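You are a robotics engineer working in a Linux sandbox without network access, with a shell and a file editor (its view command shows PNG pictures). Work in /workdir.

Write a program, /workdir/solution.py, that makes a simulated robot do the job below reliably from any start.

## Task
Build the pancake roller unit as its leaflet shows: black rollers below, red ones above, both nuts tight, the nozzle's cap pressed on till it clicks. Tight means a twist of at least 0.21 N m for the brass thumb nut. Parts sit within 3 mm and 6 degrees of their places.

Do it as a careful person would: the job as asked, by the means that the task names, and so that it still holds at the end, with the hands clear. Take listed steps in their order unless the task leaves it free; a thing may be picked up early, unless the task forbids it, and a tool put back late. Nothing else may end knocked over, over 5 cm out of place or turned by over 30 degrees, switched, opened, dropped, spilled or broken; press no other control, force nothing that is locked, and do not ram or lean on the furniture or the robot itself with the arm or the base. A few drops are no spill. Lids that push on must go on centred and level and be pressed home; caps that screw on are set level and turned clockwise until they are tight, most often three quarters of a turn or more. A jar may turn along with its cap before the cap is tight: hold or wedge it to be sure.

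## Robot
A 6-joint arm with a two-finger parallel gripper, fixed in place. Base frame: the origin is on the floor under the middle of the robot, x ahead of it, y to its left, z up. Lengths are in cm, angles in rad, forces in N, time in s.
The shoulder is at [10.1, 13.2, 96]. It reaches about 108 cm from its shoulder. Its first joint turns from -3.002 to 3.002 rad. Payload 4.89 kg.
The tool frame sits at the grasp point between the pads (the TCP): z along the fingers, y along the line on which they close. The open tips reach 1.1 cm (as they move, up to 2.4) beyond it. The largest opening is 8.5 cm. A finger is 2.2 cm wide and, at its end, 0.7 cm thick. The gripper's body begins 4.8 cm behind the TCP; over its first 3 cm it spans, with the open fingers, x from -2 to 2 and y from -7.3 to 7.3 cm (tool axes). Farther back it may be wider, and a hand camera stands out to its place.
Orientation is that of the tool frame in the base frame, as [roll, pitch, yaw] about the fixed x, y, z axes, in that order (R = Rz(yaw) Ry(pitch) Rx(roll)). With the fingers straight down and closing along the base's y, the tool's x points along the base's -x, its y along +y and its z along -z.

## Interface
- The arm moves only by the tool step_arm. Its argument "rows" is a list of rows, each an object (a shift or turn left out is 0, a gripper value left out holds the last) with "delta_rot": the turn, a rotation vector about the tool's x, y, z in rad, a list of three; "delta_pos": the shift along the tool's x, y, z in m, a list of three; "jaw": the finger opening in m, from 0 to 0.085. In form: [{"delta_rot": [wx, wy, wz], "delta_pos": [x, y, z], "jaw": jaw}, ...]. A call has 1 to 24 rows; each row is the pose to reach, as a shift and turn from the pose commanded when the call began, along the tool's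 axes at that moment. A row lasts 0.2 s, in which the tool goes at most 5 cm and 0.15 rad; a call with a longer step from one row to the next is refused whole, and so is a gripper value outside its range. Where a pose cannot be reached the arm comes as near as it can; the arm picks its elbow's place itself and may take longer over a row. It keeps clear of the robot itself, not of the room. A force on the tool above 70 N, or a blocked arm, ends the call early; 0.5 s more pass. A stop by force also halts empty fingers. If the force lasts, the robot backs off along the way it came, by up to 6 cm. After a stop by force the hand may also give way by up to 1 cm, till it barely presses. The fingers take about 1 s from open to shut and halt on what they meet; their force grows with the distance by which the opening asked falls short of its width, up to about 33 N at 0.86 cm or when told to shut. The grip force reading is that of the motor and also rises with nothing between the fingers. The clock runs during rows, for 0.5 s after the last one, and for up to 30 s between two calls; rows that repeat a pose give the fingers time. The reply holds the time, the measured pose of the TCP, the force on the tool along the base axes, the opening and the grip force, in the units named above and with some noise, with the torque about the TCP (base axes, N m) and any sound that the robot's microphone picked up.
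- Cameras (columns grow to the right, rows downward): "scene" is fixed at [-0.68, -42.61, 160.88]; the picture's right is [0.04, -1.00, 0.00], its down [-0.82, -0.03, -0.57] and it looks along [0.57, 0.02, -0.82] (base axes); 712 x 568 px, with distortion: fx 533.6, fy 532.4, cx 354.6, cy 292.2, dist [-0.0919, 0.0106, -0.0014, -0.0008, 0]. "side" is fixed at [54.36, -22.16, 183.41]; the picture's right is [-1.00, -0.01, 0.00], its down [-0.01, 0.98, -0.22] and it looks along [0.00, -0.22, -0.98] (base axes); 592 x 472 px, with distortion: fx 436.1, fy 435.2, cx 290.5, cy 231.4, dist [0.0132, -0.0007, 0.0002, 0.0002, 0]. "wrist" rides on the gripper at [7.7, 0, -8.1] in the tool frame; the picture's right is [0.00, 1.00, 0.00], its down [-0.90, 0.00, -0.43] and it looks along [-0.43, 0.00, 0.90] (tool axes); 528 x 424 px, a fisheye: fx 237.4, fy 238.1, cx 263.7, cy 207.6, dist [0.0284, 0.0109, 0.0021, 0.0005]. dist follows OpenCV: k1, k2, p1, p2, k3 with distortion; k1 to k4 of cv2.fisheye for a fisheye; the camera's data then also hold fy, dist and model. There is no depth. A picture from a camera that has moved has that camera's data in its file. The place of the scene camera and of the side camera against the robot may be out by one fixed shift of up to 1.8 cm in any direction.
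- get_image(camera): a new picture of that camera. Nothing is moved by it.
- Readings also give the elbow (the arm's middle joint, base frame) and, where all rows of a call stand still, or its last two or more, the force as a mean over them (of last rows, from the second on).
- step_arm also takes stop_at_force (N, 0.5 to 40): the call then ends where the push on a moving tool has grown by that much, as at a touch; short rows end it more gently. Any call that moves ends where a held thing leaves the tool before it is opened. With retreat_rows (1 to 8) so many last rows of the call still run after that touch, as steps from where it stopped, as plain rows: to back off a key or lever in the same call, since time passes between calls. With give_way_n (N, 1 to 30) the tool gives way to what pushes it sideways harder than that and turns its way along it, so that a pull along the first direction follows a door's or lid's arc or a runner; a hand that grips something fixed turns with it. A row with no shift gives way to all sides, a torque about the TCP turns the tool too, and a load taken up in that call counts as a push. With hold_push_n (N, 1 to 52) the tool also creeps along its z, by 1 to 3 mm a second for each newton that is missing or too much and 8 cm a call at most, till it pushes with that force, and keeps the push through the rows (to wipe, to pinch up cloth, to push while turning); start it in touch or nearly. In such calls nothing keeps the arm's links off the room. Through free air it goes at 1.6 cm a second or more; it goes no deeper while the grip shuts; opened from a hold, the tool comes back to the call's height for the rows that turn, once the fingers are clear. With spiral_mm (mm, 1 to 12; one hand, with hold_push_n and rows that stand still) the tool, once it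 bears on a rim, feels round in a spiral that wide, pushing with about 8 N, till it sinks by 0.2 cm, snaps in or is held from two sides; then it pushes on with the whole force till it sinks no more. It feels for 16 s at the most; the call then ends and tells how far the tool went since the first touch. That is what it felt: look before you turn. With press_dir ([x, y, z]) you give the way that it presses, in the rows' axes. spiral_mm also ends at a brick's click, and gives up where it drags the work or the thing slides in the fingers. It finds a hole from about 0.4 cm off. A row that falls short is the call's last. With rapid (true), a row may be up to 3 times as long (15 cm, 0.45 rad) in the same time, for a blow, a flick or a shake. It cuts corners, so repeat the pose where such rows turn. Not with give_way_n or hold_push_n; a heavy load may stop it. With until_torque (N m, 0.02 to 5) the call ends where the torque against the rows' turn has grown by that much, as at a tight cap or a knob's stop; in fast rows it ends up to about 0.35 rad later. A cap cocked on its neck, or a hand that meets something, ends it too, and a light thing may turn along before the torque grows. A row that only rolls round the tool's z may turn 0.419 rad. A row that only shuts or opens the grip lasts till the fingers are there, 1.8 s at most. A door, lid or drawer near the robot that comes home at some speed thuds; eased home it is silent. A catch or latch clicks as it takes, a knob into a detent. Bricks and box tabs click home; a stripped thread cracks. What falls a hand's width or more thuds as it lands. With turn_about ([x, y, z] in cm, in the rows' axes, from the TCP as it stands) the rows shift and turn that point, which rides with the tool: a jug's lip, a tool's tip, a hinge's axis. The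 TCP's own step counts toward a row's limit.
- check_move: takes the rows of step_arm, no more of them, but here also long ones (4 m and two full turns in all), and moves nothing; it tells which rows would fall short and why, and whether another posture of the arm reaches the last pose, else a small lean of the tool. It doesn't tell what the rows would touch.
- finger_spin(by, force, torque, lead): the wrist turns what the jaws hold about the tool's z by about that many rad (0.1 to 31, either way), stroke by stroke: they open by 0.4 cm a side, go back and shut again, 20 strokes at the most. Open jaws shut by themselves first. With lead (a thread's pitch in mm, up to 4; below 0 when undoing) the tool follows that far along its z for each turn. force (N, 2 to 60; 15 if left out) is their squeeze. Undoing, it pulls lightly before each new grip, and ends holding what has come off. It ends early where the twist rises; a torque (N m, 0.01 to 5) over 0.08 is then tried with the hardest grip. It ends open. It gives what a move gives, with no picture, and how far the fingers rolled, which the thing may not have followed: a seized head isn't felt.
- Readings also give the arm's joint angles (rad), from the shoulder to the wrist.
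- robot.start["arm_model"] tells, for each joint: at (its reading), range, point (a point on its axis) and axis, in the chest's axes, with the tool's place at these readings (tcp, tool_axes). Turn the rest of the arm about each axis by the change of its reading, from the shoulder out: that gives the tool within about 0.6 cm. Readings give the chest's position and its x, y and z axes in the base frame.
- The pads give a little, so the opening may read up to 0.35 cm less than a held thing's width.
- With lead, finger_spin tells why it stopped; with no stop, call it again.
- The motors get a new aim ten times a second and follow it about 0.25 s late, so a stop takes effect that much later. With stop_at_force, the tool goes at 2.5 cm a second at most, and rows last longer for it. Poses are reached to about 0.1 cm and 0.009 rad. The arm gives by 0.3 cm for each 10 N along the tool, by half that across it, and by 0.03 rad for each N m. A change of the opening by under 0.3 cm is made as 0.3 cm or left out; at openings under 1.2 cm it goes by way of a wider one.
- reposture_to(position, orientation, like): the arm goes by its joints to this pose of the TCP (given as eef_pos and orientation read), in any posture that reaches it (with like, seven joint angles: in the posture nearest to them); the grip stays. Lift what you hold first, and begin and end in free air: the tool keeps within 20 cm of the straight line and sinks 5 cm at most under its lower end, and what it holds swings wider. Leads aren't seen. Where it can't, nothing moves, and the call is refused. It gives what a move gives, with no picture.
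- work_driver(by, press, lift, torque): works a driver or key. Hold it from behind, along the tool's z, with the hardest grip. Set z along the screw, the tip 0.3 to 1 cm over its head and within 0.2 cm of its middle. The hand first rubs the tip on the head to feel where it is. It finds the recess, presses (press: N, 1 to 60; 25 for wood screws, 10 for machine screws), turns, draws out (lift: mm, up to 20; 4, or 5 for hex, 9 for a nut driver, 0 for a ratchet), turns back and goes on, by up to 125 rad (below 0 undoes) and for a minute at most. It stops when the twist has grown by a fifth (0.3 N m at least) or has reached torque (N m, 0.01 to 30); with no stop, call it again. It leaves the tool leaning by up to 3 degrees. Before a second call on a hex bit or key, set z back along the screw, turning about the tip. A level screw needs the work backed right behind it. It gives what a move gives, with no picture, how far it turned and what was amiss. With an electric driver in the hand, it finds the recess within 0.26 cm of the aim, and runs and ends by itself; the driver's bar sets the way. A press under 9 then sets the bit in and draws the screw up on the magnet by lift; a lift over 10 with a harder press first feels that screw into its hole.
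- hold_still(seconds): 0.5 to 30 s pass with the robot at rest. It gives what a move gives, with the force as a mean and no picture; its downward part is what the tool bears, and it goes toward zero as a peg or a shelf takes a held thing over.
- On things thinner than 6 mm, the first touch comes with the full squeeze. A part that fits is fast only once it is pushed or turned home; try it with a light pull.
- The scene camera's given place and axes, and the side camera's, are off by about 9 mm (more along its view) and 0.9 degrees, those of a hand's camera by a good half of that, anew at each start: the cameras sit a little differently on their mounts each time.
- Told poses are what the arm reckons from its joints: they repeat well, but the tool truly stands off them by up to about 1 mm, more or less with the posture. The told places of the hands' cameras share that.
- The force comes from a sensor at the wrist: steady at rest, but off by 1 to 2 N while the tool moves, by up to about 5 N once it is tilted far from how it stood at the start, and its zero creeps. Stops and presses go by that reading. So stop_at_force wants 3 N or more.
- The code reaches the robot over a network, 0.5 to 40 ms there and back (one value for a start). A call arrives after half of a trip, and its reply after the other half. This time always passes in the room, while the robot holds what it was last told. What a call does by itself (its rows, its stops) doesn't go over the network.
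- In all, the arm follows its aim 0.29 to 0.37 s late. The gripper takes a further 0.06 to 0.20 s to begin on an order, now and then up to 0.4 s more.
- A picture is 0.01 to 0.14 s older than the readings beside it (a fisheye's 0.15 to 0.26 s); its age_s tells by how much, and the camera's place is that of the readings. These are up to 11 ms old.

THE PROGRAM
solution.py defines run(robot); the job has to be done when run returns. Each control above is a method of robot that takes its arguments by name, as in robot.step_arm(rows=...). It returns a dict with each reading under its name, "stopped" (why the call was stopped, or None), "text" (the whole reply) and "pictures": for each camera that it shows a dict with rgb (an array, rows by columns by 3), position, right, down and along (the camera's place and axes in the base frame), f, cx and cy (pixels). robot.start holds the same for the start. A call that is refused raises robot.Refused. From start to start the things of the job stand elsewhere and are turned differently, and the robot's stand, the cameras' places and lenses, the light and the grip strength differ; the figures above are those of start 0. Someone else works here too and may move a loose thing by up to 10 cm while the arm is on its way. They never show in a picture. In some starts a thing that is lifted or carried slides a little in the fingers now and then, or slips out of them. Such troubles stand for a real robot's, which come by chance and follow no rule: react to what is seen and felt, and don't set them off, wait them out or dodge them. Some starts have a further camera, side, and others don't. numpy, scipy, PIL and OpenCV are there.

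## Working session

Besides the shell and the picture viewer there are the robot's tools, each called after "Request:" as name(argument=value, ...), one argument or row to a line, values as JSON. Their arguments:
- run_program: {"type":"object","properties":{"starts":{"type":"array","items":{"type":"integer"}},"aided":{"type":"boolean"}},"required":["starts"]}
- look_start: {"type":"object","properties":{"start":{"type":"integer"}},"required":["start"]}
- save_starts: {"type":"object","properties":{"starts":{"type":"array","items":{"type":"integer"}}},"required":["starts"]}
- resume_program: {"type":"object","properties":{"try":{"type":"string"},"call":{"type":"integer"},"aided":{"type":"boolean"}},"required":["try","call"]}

Start 0 reads:
time: 0.0
eef_pos: [62.26, -3.45, 111.05]
orientation: [3.142, 0.0, -3.141]
force: [0.0, 0.0, 0.0]
torque: [0.0, 0.0, 0.0]
grip_width: 8.53
grasp_force: 0.1
joint angles: [-0.302, 0.133, 0.0, 1.511, 1.646, 1.571, -0.302]
elbow: [11.6, -1.01, 138.1]
chest position: [0.01, 0.0, 95.99]
chest axes: [[1.0, 0.0002, 0.0], [-0.0002, 1.0, 0.0], [0.0, 0.0, 1.0]]
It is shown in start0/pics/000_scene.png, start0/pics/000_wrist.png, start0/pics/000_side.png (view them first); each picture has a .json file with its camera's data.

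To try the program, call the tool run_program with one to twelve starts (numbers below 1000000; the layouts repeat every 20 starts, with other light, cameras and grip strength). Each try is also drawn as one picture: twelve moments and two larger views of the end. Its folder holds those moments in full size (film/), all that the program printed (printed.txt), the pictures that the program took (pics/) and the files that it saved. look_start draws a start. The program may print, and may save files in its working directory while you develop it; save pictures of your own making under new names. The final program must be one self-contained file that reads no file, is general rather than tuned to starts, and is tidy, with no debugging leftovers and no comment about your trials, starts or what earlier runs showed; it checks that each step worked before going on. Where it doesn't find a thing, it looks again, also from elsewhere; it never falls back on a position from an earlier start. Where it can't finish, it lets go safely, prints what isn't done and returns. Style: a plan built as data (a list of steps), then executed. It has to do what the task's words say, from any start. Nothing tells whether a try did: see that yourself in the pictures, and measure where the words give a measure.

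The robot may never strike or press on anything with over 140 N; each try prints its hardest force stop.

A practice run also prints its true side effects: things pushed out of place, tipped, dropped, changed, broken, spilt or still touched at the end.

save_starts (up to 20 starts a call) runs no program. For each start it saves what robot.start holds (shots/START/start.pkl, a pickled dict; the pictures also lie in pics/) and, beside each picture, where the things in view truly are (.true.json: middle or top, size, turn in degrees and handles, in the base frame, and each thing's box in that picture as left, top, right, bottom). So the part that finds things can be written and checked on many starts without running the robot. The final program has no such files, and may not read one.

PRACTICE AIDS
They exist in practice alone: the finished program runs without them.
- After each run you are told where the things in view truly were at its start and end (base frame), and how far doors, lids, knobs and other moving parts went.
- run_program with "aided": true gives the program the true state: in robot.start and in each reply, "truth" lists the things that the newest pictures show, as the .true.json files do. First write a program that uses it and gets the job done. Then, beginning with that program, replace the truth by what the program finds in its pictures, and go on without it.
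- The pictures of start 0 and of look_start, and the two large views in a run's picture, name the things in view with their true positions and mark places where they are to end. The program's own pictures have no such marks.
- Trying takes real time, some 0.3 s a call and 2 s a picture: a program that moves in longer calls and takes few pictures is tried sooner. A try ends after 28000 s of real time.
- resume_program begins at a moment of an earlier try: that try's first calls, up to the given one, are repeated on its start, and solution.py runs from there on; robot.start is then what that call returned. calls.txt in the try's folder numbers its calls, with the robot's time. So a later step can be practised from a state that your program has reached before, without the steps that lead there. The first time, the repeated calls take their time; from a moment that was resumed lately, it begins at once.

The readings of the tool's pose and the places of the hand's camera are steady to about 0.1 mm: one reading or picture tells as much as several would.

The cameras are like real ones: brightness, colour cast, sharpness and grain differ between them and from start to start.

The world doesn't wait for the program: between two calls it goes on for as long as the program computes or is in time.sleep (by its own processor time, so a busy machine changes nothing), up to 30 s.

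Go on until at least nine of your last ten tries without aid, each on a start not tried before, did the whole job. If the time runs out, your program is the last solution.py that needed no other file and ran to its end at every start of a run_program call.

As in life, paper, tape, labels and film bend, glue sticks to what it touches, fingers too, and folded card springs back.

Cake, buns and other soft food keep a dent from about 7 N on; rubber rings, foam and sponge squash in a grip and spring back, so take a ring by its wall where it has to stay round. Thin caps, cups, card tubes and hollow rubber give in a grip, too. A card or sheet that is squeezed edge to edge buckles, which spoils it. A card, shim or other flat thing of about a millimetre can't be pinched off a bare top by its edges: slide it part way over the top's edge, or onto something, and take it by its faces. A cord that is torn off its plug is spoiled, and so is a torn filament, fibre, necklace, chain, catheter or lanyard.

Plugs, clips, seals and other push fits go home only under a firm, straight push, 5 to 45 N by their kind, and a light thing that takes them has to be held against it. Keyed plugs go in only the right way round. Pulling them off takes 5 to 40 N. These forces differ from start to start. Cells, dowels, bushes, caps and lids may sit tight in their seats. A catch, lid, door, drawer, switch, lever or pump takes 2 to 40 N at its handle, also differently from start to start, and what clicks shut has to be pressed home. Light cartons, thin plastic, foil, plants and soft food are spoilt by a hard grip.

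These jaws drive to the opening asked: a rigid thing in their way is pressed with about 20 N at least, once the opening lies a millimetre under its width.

```bash
cd /workdir; ls -laR . | head -50; cat start0/pics/*.json; nproc; free -g; python3 -c "import cv2, scipy, numpy; print(cv2.__version__, scipy.__version__, numpy.__version__)"
```

```text
.:
total 16
drwxr-xr-x  4 agent agent 4096 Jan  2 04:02 .
drwxr-xr-x 22 root  root  4096 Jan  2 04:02 ..
drwxr-xr-x  2 agent agent 4096 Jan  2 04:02 pics
drwxr-xr-x  3 agent agent 4096 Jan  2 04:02 start0

./pics:
total 8
drwxr-xr-x 2 agent agent 4096 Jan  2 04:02 .
drwxr-xr-x 4 agent agent 4096 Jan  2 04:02 ..

./start0:
total 12
drwxr-xr-x 3 agent agent 4096 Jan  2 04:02 .
drwxr-xr-x 4 agent agent 4096 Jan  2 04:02 ..
drwxr-xr-x 2 agent agent 4096 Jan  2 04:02 pics

./start0/pics:
total 1380
drwxr-xr-x 2 agent agent   4096 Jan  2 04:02 .
drwxr-xr-x 3 agent agent   4096 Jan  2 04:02 ..
-rw-r--r-- 1 agent agent    276 Jan  1  1970 000_scene.json
-rw-r--r-- 1 agent agent 598363 Jan  1  1970 000_scene.png
-rw-r--r-- 1 agent agent    273 Jan  1  1970 000_side.json
-rw-r--r-- 1 agent agent 430338 Jan  1  1970 000_side.png
-rw-r--r-- 1 agent agent    264 Jan  1  1970 000_wrist.json
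-rw-r--r-- 1 agent agent 354262 Jan  1  1970 000_wrist.png
{"position": [-0.68, -42.61, 160.88], "right": [0.0403, -0.9992, 0.0], "down": [-0.8217, -0.0332, -0.569], "along": [0.5685, 0.0229, -0.8224], "f": 533.6, "cx": 354.6, "cy": 292.2, "fy": 532.4, "dist": [-0.0919, 0.0106, -0.0014, -0.0008, 0], "model": "radial", "age_s": 0.031}{"position": [54.36, -22.16, 183.41], "right": [-1.0, -0.0064, 0.0], "down": [-0.0063, 0.9761, -0.2171], "along": [0.0014, -0.2171, -0.9761], "f": 436.1, "cx": 290.5, "cy": 231.4, "fy": 435.2, "dist": [0.0132, -0.0007, 0.0002, 0.0002, 0], "model": "radial", "age_s": 0.034}{"position": [54.49, -3.5, 119.14], "right": [-0.0014, 1.0, 0.001], "down": [0.902, 0.0008, 0.4318], "along": [0.4318, 0.0015, -0.902], "f": 237.4, "cx": 263.7, "cy": 207.6, "fy": 238.1, "dist": [0.0284, 0.0109, 0.0021, 0.0005], "model": "fisheye", "age_s": 0.195}2
               total        used        free      shared  buff/cache   available
Mem:               3           0           3           0           0           3
Swap:              0           0           0
4.12.0 1.16.1 2.3.5
```

View /workdir/start0/pics/000_scene.png

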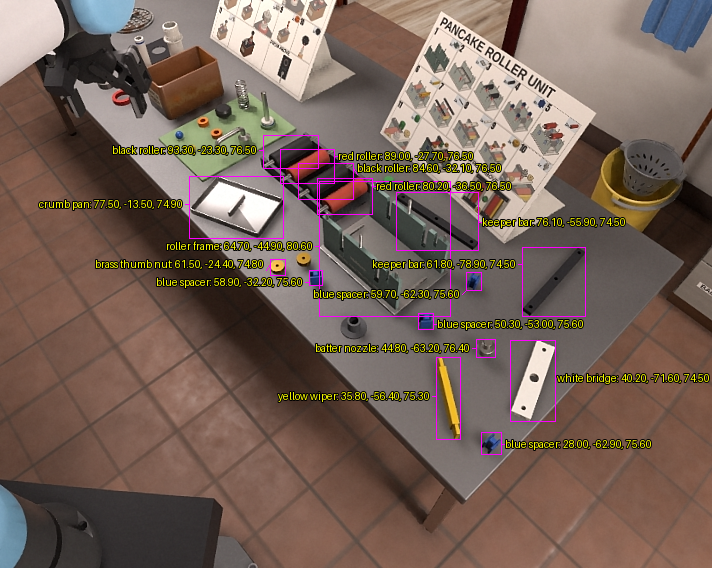

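View /workdir/start0/pics/000_wrist.png

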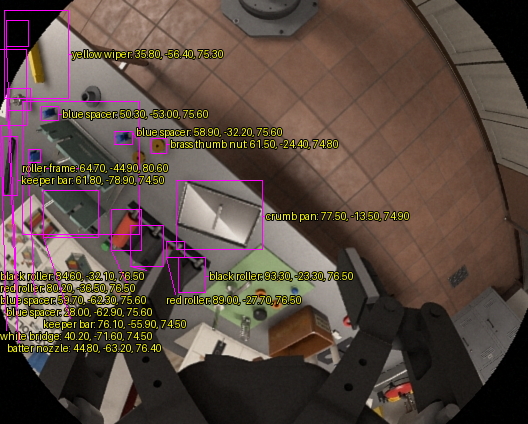

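View /workdir/start0/pics/000_side.png

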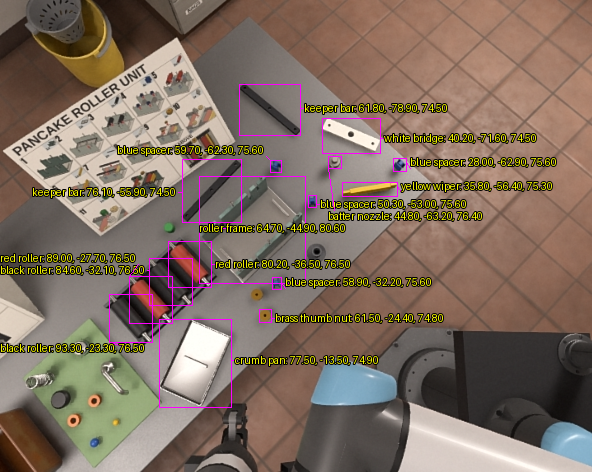

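Request:
save_starts(
  starts=[0,1,2,3,4,5,6,7,8,9,10,11,12,13,14,15,16,17,18,19],
)

```text
shots/0: start.pkl, pics/000_scene.true.json, pics/000_wrist.true.json, pics/000_side.true.json
shots/1: start.pkl, pics/000_scene.true.json, pics/000_wrist.true.json, pics/000_side.true.json
shots/2: start.pkl, pics/000_scene.true.json, pics/000_wrist.true.json, pics/000_side.true.json
shots/3: start.pkl, pics/000_scene.true.json, pics/000_wrist.true.json, pics/000_side.true.json
shots/4: start.pkl, pics/000_scene.true.json, pics/000_wrist.true.json, pics/000_side.true.json
shots/5: start.pkl, pics/000_scene.true.json, pics/000_wrist.true.json, pics/000_side.true.json
shots/6: start.pkl, pics/000_scene.true.json, pics/000_wrist.true.json, pics/000_side.true.json
shots/7: start.pkl, pics/000_scene.true.json, pics/000_wrist.true.json, pics/000_side.true.json
shots/8: start.pkl, pics/000_scene.true.json, pics/000_wrist.true.json, pics/000_side.true.json
shots/9: start.pkl, pics/000_scene.true.json, pics/000_wrist.true.json, pics/000_side.true.json
shots/10: start.pkl, pics/000_scene.true.json, pics/000_wrist.true.json, pics/000_side.true.json
shots/11: start.pkl, pics/000_scene.true.json, pics/000_wrist.true.json, pics/000_side.true.json
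shots/12: start.pkl, pics/000_scene.true.json, pics/000_wrist.true.json, pics/000_side.true.json
shots/13: start.pkl, pics/000_scene.true.json, pics/000_wrist.true.json, pics/000_side.true.json
shots/14: start.pkl, pics/000_scene.true.json, pics/000_wrist.true.json, pics/000_side.true.json
shots/15: start.pkl, pics/000_scene.true.json, pics/000_wrist.true.json, pics/000_side.true.json
shots/16: start.pkl, pics/000_scene.true.json, pics/000_wrist.true.json, pics/000_side.true.json
shots/17: start.pkl, pics/000_scene.true.json, pics/000_wrist.true.json, pics/000_side.true.json
shots/18: start.pkl, pics/000_scene.true.json, pics/000_wrist.true.json, pics/000_side.true.json
shots/19: start.pkl, pics/000_scene.true.json, pics/000_wrist.true.json, pics/000_side.true.json
```

```bash
cd /workdir; ls -R shots | head -40; cat shots/0/pics/*scene.true.json
```

```text
shots:
0
1
10
11
12
13
14
15
16
17
18
19
2
3
4
5
6
7
8
9

shots/0:
pics
start.pkl

shots/0/pics:
000_scene.json
000_scene.png
000_scene.true.json
000_side.json
000_side.png
000_side.true.json
000_wrist.json
000_wrist.png
000_wrist.true.json

shots/1:
pics
start.pkl
{"time_s": 0.0, "things": [{"name": "roller frame", "centre": [64.7, -44.9, 80.6], "size": [21.6, 15.0, 13.2], "yaw": -135.0, "tilt": 0, "foot_top_z": [74.0, 87.2], "box": [319, 181, 450, 316]}, {"name": "crumb pan", "centre": [77.5, -13.5, 74.9], "size": [17.0, 11.0, 1.8], "yaw": -112.0, "tilt": 0, "foot_top_z": [74.0, 75.8], "box": [189, 176, 283, 238]}, {"name": "black roller", "centre": [93.3, -23.3, 76.5], "size": [3.6, 3.6, 15.0], "yaw": -135.0, "tilt": 90, "foot_top_z": [74.7, 78.3], "box": [263, 135, 318, 168]}, {"name": "black roller", "centre": [84.6, -32.1, 76.5], "size": [3.6, 3.6, 15.0], "yaw": -135.0, "tilt": 90, "foot_top_z": [74.7, 78.3],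 "box": [298, 163, 353, 199]}, {"name": "red roller", "centre": [80.2, -36.5, 76.5], "size": [3.6, 3.6, 15.0], "yaw": -135.0, "tilt": 90, "foot_top_z": [74.7, 78.3], "box": [317, 178, 372, 214]}, {"name": "red roller", "centre": [89.0, -27.7, 76.5], "size": [3.6, 3.6, 15.0], "yaw": -135.0, "tilt": 90, "foot_top_z": [74.7, 78.3], "box": [280, 149, 334, 183]}, {"name": "blue spacer", "centre": [58.9, -32.2, 75.6], "size": [2.2, 1.7, 3.2], "yaw": -80.0, "tilt": 0, "foot_top_z": [74.0, 77.2], "box": [309, 270, 322, 285]}, {"name": "blue spacer", "centre": [59.7, -62.3, 75.6], "size": [2.2, 1.7, 3.2], "yaw": -27.0, "tilt": 0, "foot_top_z": [74.0, 77.2], "box": [466, 272, 481, 290]}, {"name": "blue spacer", "centre": [28.0, -62.9, 75.6], "size": [2.2, 1.7, 3.2], "yaw": 134.0, "tilt": 0, "foot_top_z": [74.0, 77.2], "box": [481, 432, 501, 454]}, {"name": "blue spacer", "centre": [50.3, -53.0, 75.6], "size": [2.2, 1.7, 3.2], "yaw": 96.0, "tilt": 0, "foot_top_z": [74.0, 77.2], "box": [418, 313, 433, 329]}, {"name": "yellow wiper", "centre": [35.8, -56.4, 75.3], "size": [1.2, 13.8, 2.7], "yaw": 100.0, "tilt": 0, "foot_top_z": [74.0, 76.7], "box": [436, 357, 460, 439]}, {"name": "keeper bar", "centre": [76.1, -55.9, 74.5], "size": [20.4, 1.8, 1.0], "yaw": -130.0, "tilt": 0, "foot_top_z": [74.0, 75.0], "box": [396, 192, 478, 250]}, {"name": "keeper bar", "centre": [61.8, -78.9, 74.5], "size": [20.4, 1.8, 1.0], "yaw": -41.0, "tilt": 0, "foot_top_z": [74.0, 75.0], "box": [522, 247, 585, 316]}, {"name": "white bridge", "centre": [40.2, -71.6, 74.5], "size": [3.4, 15.2, 1.0], "yaw": 66.0, "tilt": 0, "foot_top_z": [74.0, 75.0], "box": [510, 340, 555, 421]}, {"name": "batter nozzle", "centre": [44.8, -63.2, 76.4], "size": [3.0, 3.0, 4.8], "yaw": 53.0, "tilt": 0, "foot_top_z": [74.0, 78.8],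 "box": [476, 339, 495, 357]}, {"name": "brass thumb nut", "centre": [61.5, -24.4, 74.8], "size": [2.8, 2.8, 1.6], "yaw": 32.0, "tilt": 0, "foot_top_z": [74.0, 75.6], "box": [270, 259, 285, 275]}]}
```

```bash
cd /workdir; cat > t1.py <<'E'
import pickle, json, glob
for s in range(20):
    st=pickle.load(open(f'shots/{s}/start.pkl','rb'))
    if s==0:
        for k,v in st.items():
            if k!='pictures': print(k,':',v)
        print({k:{kk:(vv if kk!='rgb' else vv.shape) for kk,vv in v.items()} for k,v in st['pictures'].items()})
    print('==',s,st['eef_pos'],st['orientation'],list(st['pictures']),st['pictures']['scene']['position'])
    th={}
    for f in glob.glob(f'shots/{s}/pics/*.true.json'):
        for t in json.load(open(f))['things']:
            th[(t['name'],tuple(t['centre']))]=t
    for k in sorted(th):
        t=th[k]
        if s<3 or t['name']=='roller frame': print('   ',t['name'],t['centre'],t['size'],t['yaw'],t['tilt'],t['foot_top_z'],{a:b for a,b in t.items() if a not in('name','centre','size','yaw','tilt','foot_top_z','box')})
    print(len(th))
E
python3 t1.py
```

```text
stopped : None
text : time: 0.0
eef_pos: [62.26, -3.45, 111.05]
orientation: [3.142, 0.0, -3.141]
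force: [0.0, 0.0, 0.0]
torque: [0.0, 0.0, 0.0]
grip_width: 8.53
grasp_force: 0.1
joint angles: [-0.302, 0.133, 0.0, 1.511, 1.646, 1.571, -0.302]
elbow: [11.6, -1.01, 138.1]
chest position: [0.01, 0.0, 95.99]
chest axes: [[1.0, 0.0002, 0.0], [-0.0002, 1.0, 0.0], [0.0, 0.0, 1.0]]
time : 0.0
eef_pos : [62.26, -3.45, 111.05]
orientation : [3.142, 0.0, -3.141]
force : [0.0, 0.0, 0.0]
torque : [0.0, 0.0, 0.0]
grip_width : 8.53
grasp_force : 0.1
joint angles : [-0.302, 0.133, 0.0, 1.511, 1.646, 1.571, -0.302]
elbow : [11.6, -1.01, 138.1]
chest position : [0.01, 0.0, 95.99]
chest axes : [[1.0, 0.0002, 0.0], [-0.0002, 1.0, 0.0], [0.0, 0.0, 1.0]]
arm_model : {'at': [-0.30159, 0.13282, 0.0, 1.5118, 1.64567, 1.57097, -0.30177], 'range': [[-2.96706, 2.96706], [-1.65806, 1.95477], [0.0, 0.0], [0.03491, 2.86234], [-1.15192, 4.76475], [-2.96706, 2.96706], [-3.05433, 3.05433]], 'point': [[6.0, 0.0, 0.0], [10.1, 13.18, 0.0], [10.1, 13.18, 0.0], [11.58, -1.0, 42.13], [48.91, -12.61, 39.23], [52.68, -0.48, 39.23], [62.24, -3.46, 29.24]], 'axis': [[0.0, 0.0, 1.0], [0.297, 0.9549, 0.0], [0.0, 0.0, 0.0], [0.297, 0.9549, 0.0], [-0.297, -0.9549, 0.0], [-0.9549, 0.297, -0.001], [0.0009, -0.0004, -1.0]], 'slides': [False, False, False, False, False, False, False], 'tcp': [62.25, -3.47, 15.04], 'tool_axes': [[-1.0, -0.0003, -0.0009], [-0.0003, 1.0, -0.0004], [0.0009, -0.0004, -1.0]]}
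{'scene': {'position': array([ -0.68, -42.61, 160.88]), 'right': array([ 0.0403, -0.9992,  0.    ]), 'down': array([-0.8217, -0.0332, -0.569 ]), 'along': array([ 0.5685,  0.0229, -0.8224]), 'f': 533.6, 'cx': 354.6, 'cy': 292.2, 'fy': 532.4, 'dist': array([-0.0919,  0.0106, -0.0014, -0.0008,  0.    ]), 'model': 'radial', 'age_s': 0.031, 'rgb': (568, 712, 3)}, 'wrist': {'position': array([ 54.49,  -3.5 , 119.14]), 'right': array([-0.0014,  1.    ,  0.001 ]), 'down': array([9.020e-01, 8.000e-04, 4.318e-01]), 'along': array([ 0.4318,  0.0015, -0.902 ]), 'f': 237.4, 'cx': 263.7, 'cy': 207.6, 'fy': 238.1, 'dist': array([0.0284, 0.0109, 0.0021, 0.0005]), 'model': 'fisheye', 'age_s': 0.195, 'rgb': (424, 528, 3)}, 'side': {'position': array([ 54.36, -22.16, 183.41]), 'right': array([-1.    , -0.0064,  0.    ]), 'down': array([-0.0063,  0.9761, -0.2171]), 'along': array([ 0.0014, -0.2171, -0.9761]), 'f': 436.1, 'cx': 290.5, 'cy': 231.4, 'fy': 435.2, 'dist': array([ 0.0132, -0.0007,  0.0002,  0.0002,  0.    ]), 'model': 'radial', 'age_s': 0.034, 'rgb': (472, 592, 3)}}
== 0 [62.26, -3.45, 111.05] [3.142, 0.0, -3.141] ['scene', 'wrist', 'side'] [ -0.68 -42.61 160.88]
    batter nozzle [44.8, -63.2, 76.4] [3.0, 3.0, 4.8] 53.0 0 [74.0, 78.8] {}
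    black roller [84.6, -32.1, 76.5] [3.6, 3.6, 15.0] -135.0 90 [74.7, 78.3] {}
    black roller [93.3, -23.3, 76.5] [3.6, 3.6, 15.0] -135.0 90 [74.7, 78.3] {}
    blue spacer [28.0, -62.9, 75.6] [2.2, 1.7, 3.2] 134.0 0 [74.0, 77.2] {}
    blue spacer [50.3, -53.0, 75.6] [2.2, 1.7, 3.2] 96.0 0 [74.0, 77.2] {}
    blue spacer [58.9, -32.2, 75.6] [2.2, 1.7, 3.2] -80.0 0 [74.0, 77.2] {}
    blue spacer [59.7, -62.3, 75.6] [2.2, 1.7, 3.2] -27.0 0 [74.0, 77.2] {}
    brass thumb nut [61.5, -24.4, 74.8] [2.8, 2.8, 1.6] 32.0 0 [74.0, 75.6] {}
    crumb pan [77.5, -13.5, 74.9] [17.0, 11.0, 1.8] -112.0 0 [74.0, 75.8] {}
    keeper bar [61.8, -78.9, 74.5] [20.4, 1.8, 1.0] -41.0 0 [74.0, 75.0] {}
    keeper bar [76.1, -55.9, 74.5] [20.4, 1.8, 1.0] -130.0 0 [74.0, 75.0] {}
    red roller [80.2, -36.5, 76.5] [3.6, 3.6, 15.0] -135.0 90 [74.7, 78.3] {}
    red roller [89.0, -27.7, 76.5] [3.6, 3.6, 15.0] -135.0 90 [74.7, 78.3] {}
    roller frame [64.7, -44.9, 80.6] [21.6, 15.0, 13.2] -135.0 0 [74.0, 87.2] {}
    white bridge [40.2, -71.6, 74.5] [3.4, 15.2, 1.0] 66.0 0 [74.0, 75.0] {}
    yellow wiper [35.8, -56.4, 75.3] [1.2, 13.8, 2.7] 100.0 0 [74.0, 76.7] {}
16
== 1 [54.15, -18.93, 107.24] [3.141, 0.0, -3.14] ['scene', 'wrist', 'side'] [-43.34 -63.96 166.13]
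    batter nozzle [17.9, -56.6, 76.4] [3.0, 3.0, 4.8] 93.0 0 [74.0, 78.8] {}
    black roller [78.5, -31.1, 76.5] [3.6, 3.6, 15.0] -136.0 90 [74.7, 78.3] {}
    black roller [87.4, -22.6, 76.5] [3.6, 3.6, 15.0] -136.0 90 [74.7, 78.3] {}
    blue spacer [29.0, -47.1, 75.6] [2.2, 1.7, 3.2] -1.0 0 [74.0, 77.2] {}
    blue spacer [32.7, -44.1, 75.6] [2.2, 1.7, 3.2] 79.0 0 [74.0, 77.2] {}
    blue spacer [53.4, -59.4, 75.6] [2.2, 1.7, 3.2] 21.0 0 [74.0, 77.2] {}
    blue spacer [58.5, -57.3, 75.6] [2.2, 1.7, 3.2] 62.0 0 [74.0, 77.2] {}
    brass thumb nut [49.1, -27.6, 74.8] [2.8, 2.8, 1.6] 33.0 0 [74.0, 75.6] {}
    crumb pan [65.9, -10.6, 74.9] [17.0, 11.0, 1.8] -132.0 0 [74.0, 75.8] {}
    keeper bar [37.6, -65.0, 74.5] [20.4, 1.8, 1.0] -127.0 0 [74.0, 75.0] {}
    keeper bar [43.9, -71.4, 74.5] [20.4, 1.8, 1.0] 56.0 0 [74.0, 75.0] {}
    red roller [74.0, -35.4, 76.5] [3.6, 3.6, 15.0] -136.0 90 [74.7, 78.3] {}
    red roller [82.9, -26.9, 76.5] [3.6, 3.6, 15.0] -136.0 90 [74.7, 78.3] {}
    roller frame [53.8, -41.0, 80.6] [21.6, 15.0, 13.2] -134.0 0 [74.0, 87.2] {}
    white bridge [36.2, -58.0, 74.5] [3.4, 15.2, 1.0] -47.0 0 [74.0, 75.0] {}
    yellow wiper [30.1, -52.7, 75.3] [1.2, 13.8, 2.7] -45.0 0 [74.0, 76.7] {}
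16
== 2 [54.01, -19.15, 105.31] [3.142, 0.0, 3.142] ['scene', 'wrist', 'side'] [-10.24 -43.6  149.18]
    batter nozzle [77.0, -57.4, 76.4] [3.0, 3.0, 4.8] -112.0 0 [74.0, 78.8] {}
    black roller [90.0, -29.9, 76.5] [3.6, 3.6, 15.0] -116.0 90 [74.7, 78.3] {}
    black roller [95.5, -18.8, 76.5] [3.6, 3.6, 15.0] -116.0 90 [74.7, 78.3] {}
    blue spacer [38.3, -48.2, 75.6] [2.2, 1.7, 3.2] -116.0 0 [74.0, 77.2] {}
    blue spacer [44.4, -46.0, 75.6] [2.2, 1.7, 3.2] 151.0 0 [74.0, 77.2] {}
    blue spacer [45.8, -61.4, 75.6] [2.2, 1.7, 3.2] 72.0 0 [74.0, 77.2] {}
    blue spacer [51.2, -43.3, 75.6] [2.2, 1.7, 3.2] 6.0 0 [74.0, 77.2] {}
    brass thumb nut [81.1, -48.6, 74.8] [2.8, 2.8, 1.6] 76.0 0 [74.0, 75.6] {}
    crumb pan [77.3, -14.0, 74.9] [17.0, 11.0, 1.8] -138.0 0 [74.0, 75.8] {}
    keeper bar [54.0, -64.1, 74.5] [20.4, 1.8, 1.0] -135.0 0 [74.0, 75.0] {}
    keeper bar [60.9, -71.6, 74.5] [20.4, 1.8, 1.0] 68.0 0 [74.0, 75.0] {}
    red roller [87.3, -35.5, 76.5] [3.6, 3.6, 15.0] -116.0 90 [74.7, 78.3] {}
    red roller [92.8, -24.3, 76.5] [3.6, 3.6, 15.0] -116.0 90 [74.7, 78.3] {}
    roller frame [68.2, -41.4, 80.6] [21.6, 15.0, 13.2] -135.0 0 [74.0, 87.2] {}
    white bridge [38.0, -62.8, 74.5] [3.4, 15.2, 1.0] 30.0 0 [74.0, 75.0] {}
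    yellow wiper [51.5, -54.1, 75.3] [1.2, 13.8, 2.7] -75.0 0 [74.0, 76.7] {}
16
== 3 [8.21, -53.26, 103.15] [-3.141, 0.0, 3.142] ['scene', 'wrist', 'side'] [ 72.55  11.47 168.03]
    roller frame [66.7, -44.0, 80.6] [21.6, 15.0, 13.2] -43.0 0 [74.0, 87.2] {}
16
== 4 [45.06, -19.36, 103.39] [-3.14, 0.0, 3.141] ['scene', 'wrist', 'side'] [-13.98 -77.2  183.52]
    roller frame [68.8, -39.9, 80.6] [21.6, 15.0, 13.2] -136.0 0 [74.0, 87.2] {}
16
== 5 [47.62, -4.56, 102.25] [-3.14, 0.0, -3.14] ['scene', 'wrist', 'side'] [-10.18 -50.74 196.95]
    roller frame [68.1, -40.9, 80.6] [21.6, 15.0, 13.2] -135.0 0 [74.0, 87.2] {}
16
== 6 [26.88, -55.84, 107.84] [3.141, 0.0, -3.14] ['scene', 'wrist', 'side'] [101.22  22.16 151.43]
    roller frame [67.8, -40.6, 80.6] [21.6, 15.0, 13.2] -134.0 0 [74.0, 87.2] {}
16
== 7 [40.16, -46.49, 110.48] [3.142, 0.0, -3.141] ['scene', 'wrist', 'side'] [ 61.68  39.6  154.55]
    roller frame [60.1, -39.9, 80.6] [21.6, 15.0, 13.2] -140.0 0 [74.0, 87.2] {}
16
== 8 [40.0, -46.59, 109.99] [-3.142, 0.0, -3.14] ['scene', 'wrist', 'side'] [ 86.13  12.03 163.54]
    roller frame [70.8, -46.7, 80.6] [21.6, 15.0, 13.2] 31.0 0 [74.0, 87.2] {}
16
== 9 [42.44, -8.65, 105.21] [-3.14, 0.0, 3.14] ['scene', 'wrist', 'side'] [ -4.28 -69.34 145.48]
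    roller frame [70.6, -43.8, 80.6] [21.6, 15.0, 13.2] 49.0 0 [74.0, 87.2] {}
16
== 10 [23.94, -39.91, 107.19] [-3.141, 0.0, 3.141] ['scene', 'wrist', 'side'] [ 77.73  11.42 154.13]
    roller frame [67.7, -55.2, 80.6] [21.6, 15.0, 13.2] 142.0 0 [74.0, 87.2] {}
16
== 11 [17.37, -54.1, 106.82] [-3.14, 0.0, 3.141] ['scene', 'wrist', 'side'] [ 73.48  15.39 161.25]
    roller frame [63.0, -42.8, 80.6] [21.6, 15.0, 13.2] -141.0 0 [74.0, 87.2] {}
16
== 12 [19.44, -44.1, 107.64] [-3.139, 0.0, 3.142] ['scene', 'wrist', 'side'] [106.24  24.54 139.21]
    roller frame [68.2, -41.4, 80.6] [21.6, 15.0, 13.2] -135.0 0 [74.0, 87.2] {}
16
== 13 [55.78, -5.4, 106.4] [3.141, 0.0, -3.141] ['scene', 'wrist', 'side'] [-12.71 -66.58 151.16]
    roller frame [59.0, -48.3, 80.6] [21.6, 15.0, 13.2] -136.0 0 [74.0, 87.2] {}
16
== 14 [60.47, -20.08, 106.84] [3.141, 0.0, -3.14] ['scene', 'wrist', 'side'] [-22.3  -75.91 183.81]
    roller frame [57.2, -51.0, 80.6] [21.6, 15.0, 13.2] -128.0 0 [74.0, 87.2] {}
16
== 15 [42.11, -48.17, 107.99] [3.141, 0.0, -3.141] ['scene', 'wrist', 'side'] [ 88.3   23.67 155.78]
    roller frame [61.4, -45.1, 80.6] [21.6, 15.0, 13.2] 49.0 0 [74.0, 87.2] {}
16
== 16 [14.04, -51.56, 100.55] [-3.142, 0.0, 3.142] ['scene', 'wrist', 'side'] [ 66.09  22.55 163.91]
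    roller frame [64.8, -31.4, 80.6] [21.6, 15.0, 13.2] -139.0 0 [74.0, 87.2] {}
16
== 17 [9.36, -48.34, 100.76] [-3.141, 0.0, -3.141] ['scene', 'wrist', 'side'] [ 46.74  19.29 160.9 ]
    roller frame [61.7, -45.2, 80.6] [21.6, 15.0, 13.2] -138.0 0 [74.0, 87.2] {}
16
== 18 [47.54, -37.67, 110.89] [3.141, -0.002, -3.141] ['scene', 'wrist', 'side'] [ 80.63  31.78 163.27]
    roller frame [57.9, -35.4, 80.6] [21.6, 15.0, 13.2] -30.0 0 [74.0, 87.2] {}
16
== 19 [56.61, -25.93, 102.25] [-3.14, 0.0, 3.142] ['scene', 'wrist', 'side'] [112.65  24.29 147.6 ]
    roller frame [73.0, -45.7, 80.6] [21.6, 15.0, 13.2] 52.0 0 [74.0, 87.2] {}
16
```

```bash
cd /workdir; python3 -c "
import cv2,numpy as np
for g in range(5):
    ims=[cv2.resize(cv2.imread(f'shots/{s}/pics/000_scene.png'),(800,640)) for s in range(g*4,g*4+4)]
    cv2.imwrite(f'/tmp/m{g}.png',np.vstack([np.hstack(ims[:2]),np.hstack(ims[2:])]))
"
```

```text
(no output)
```

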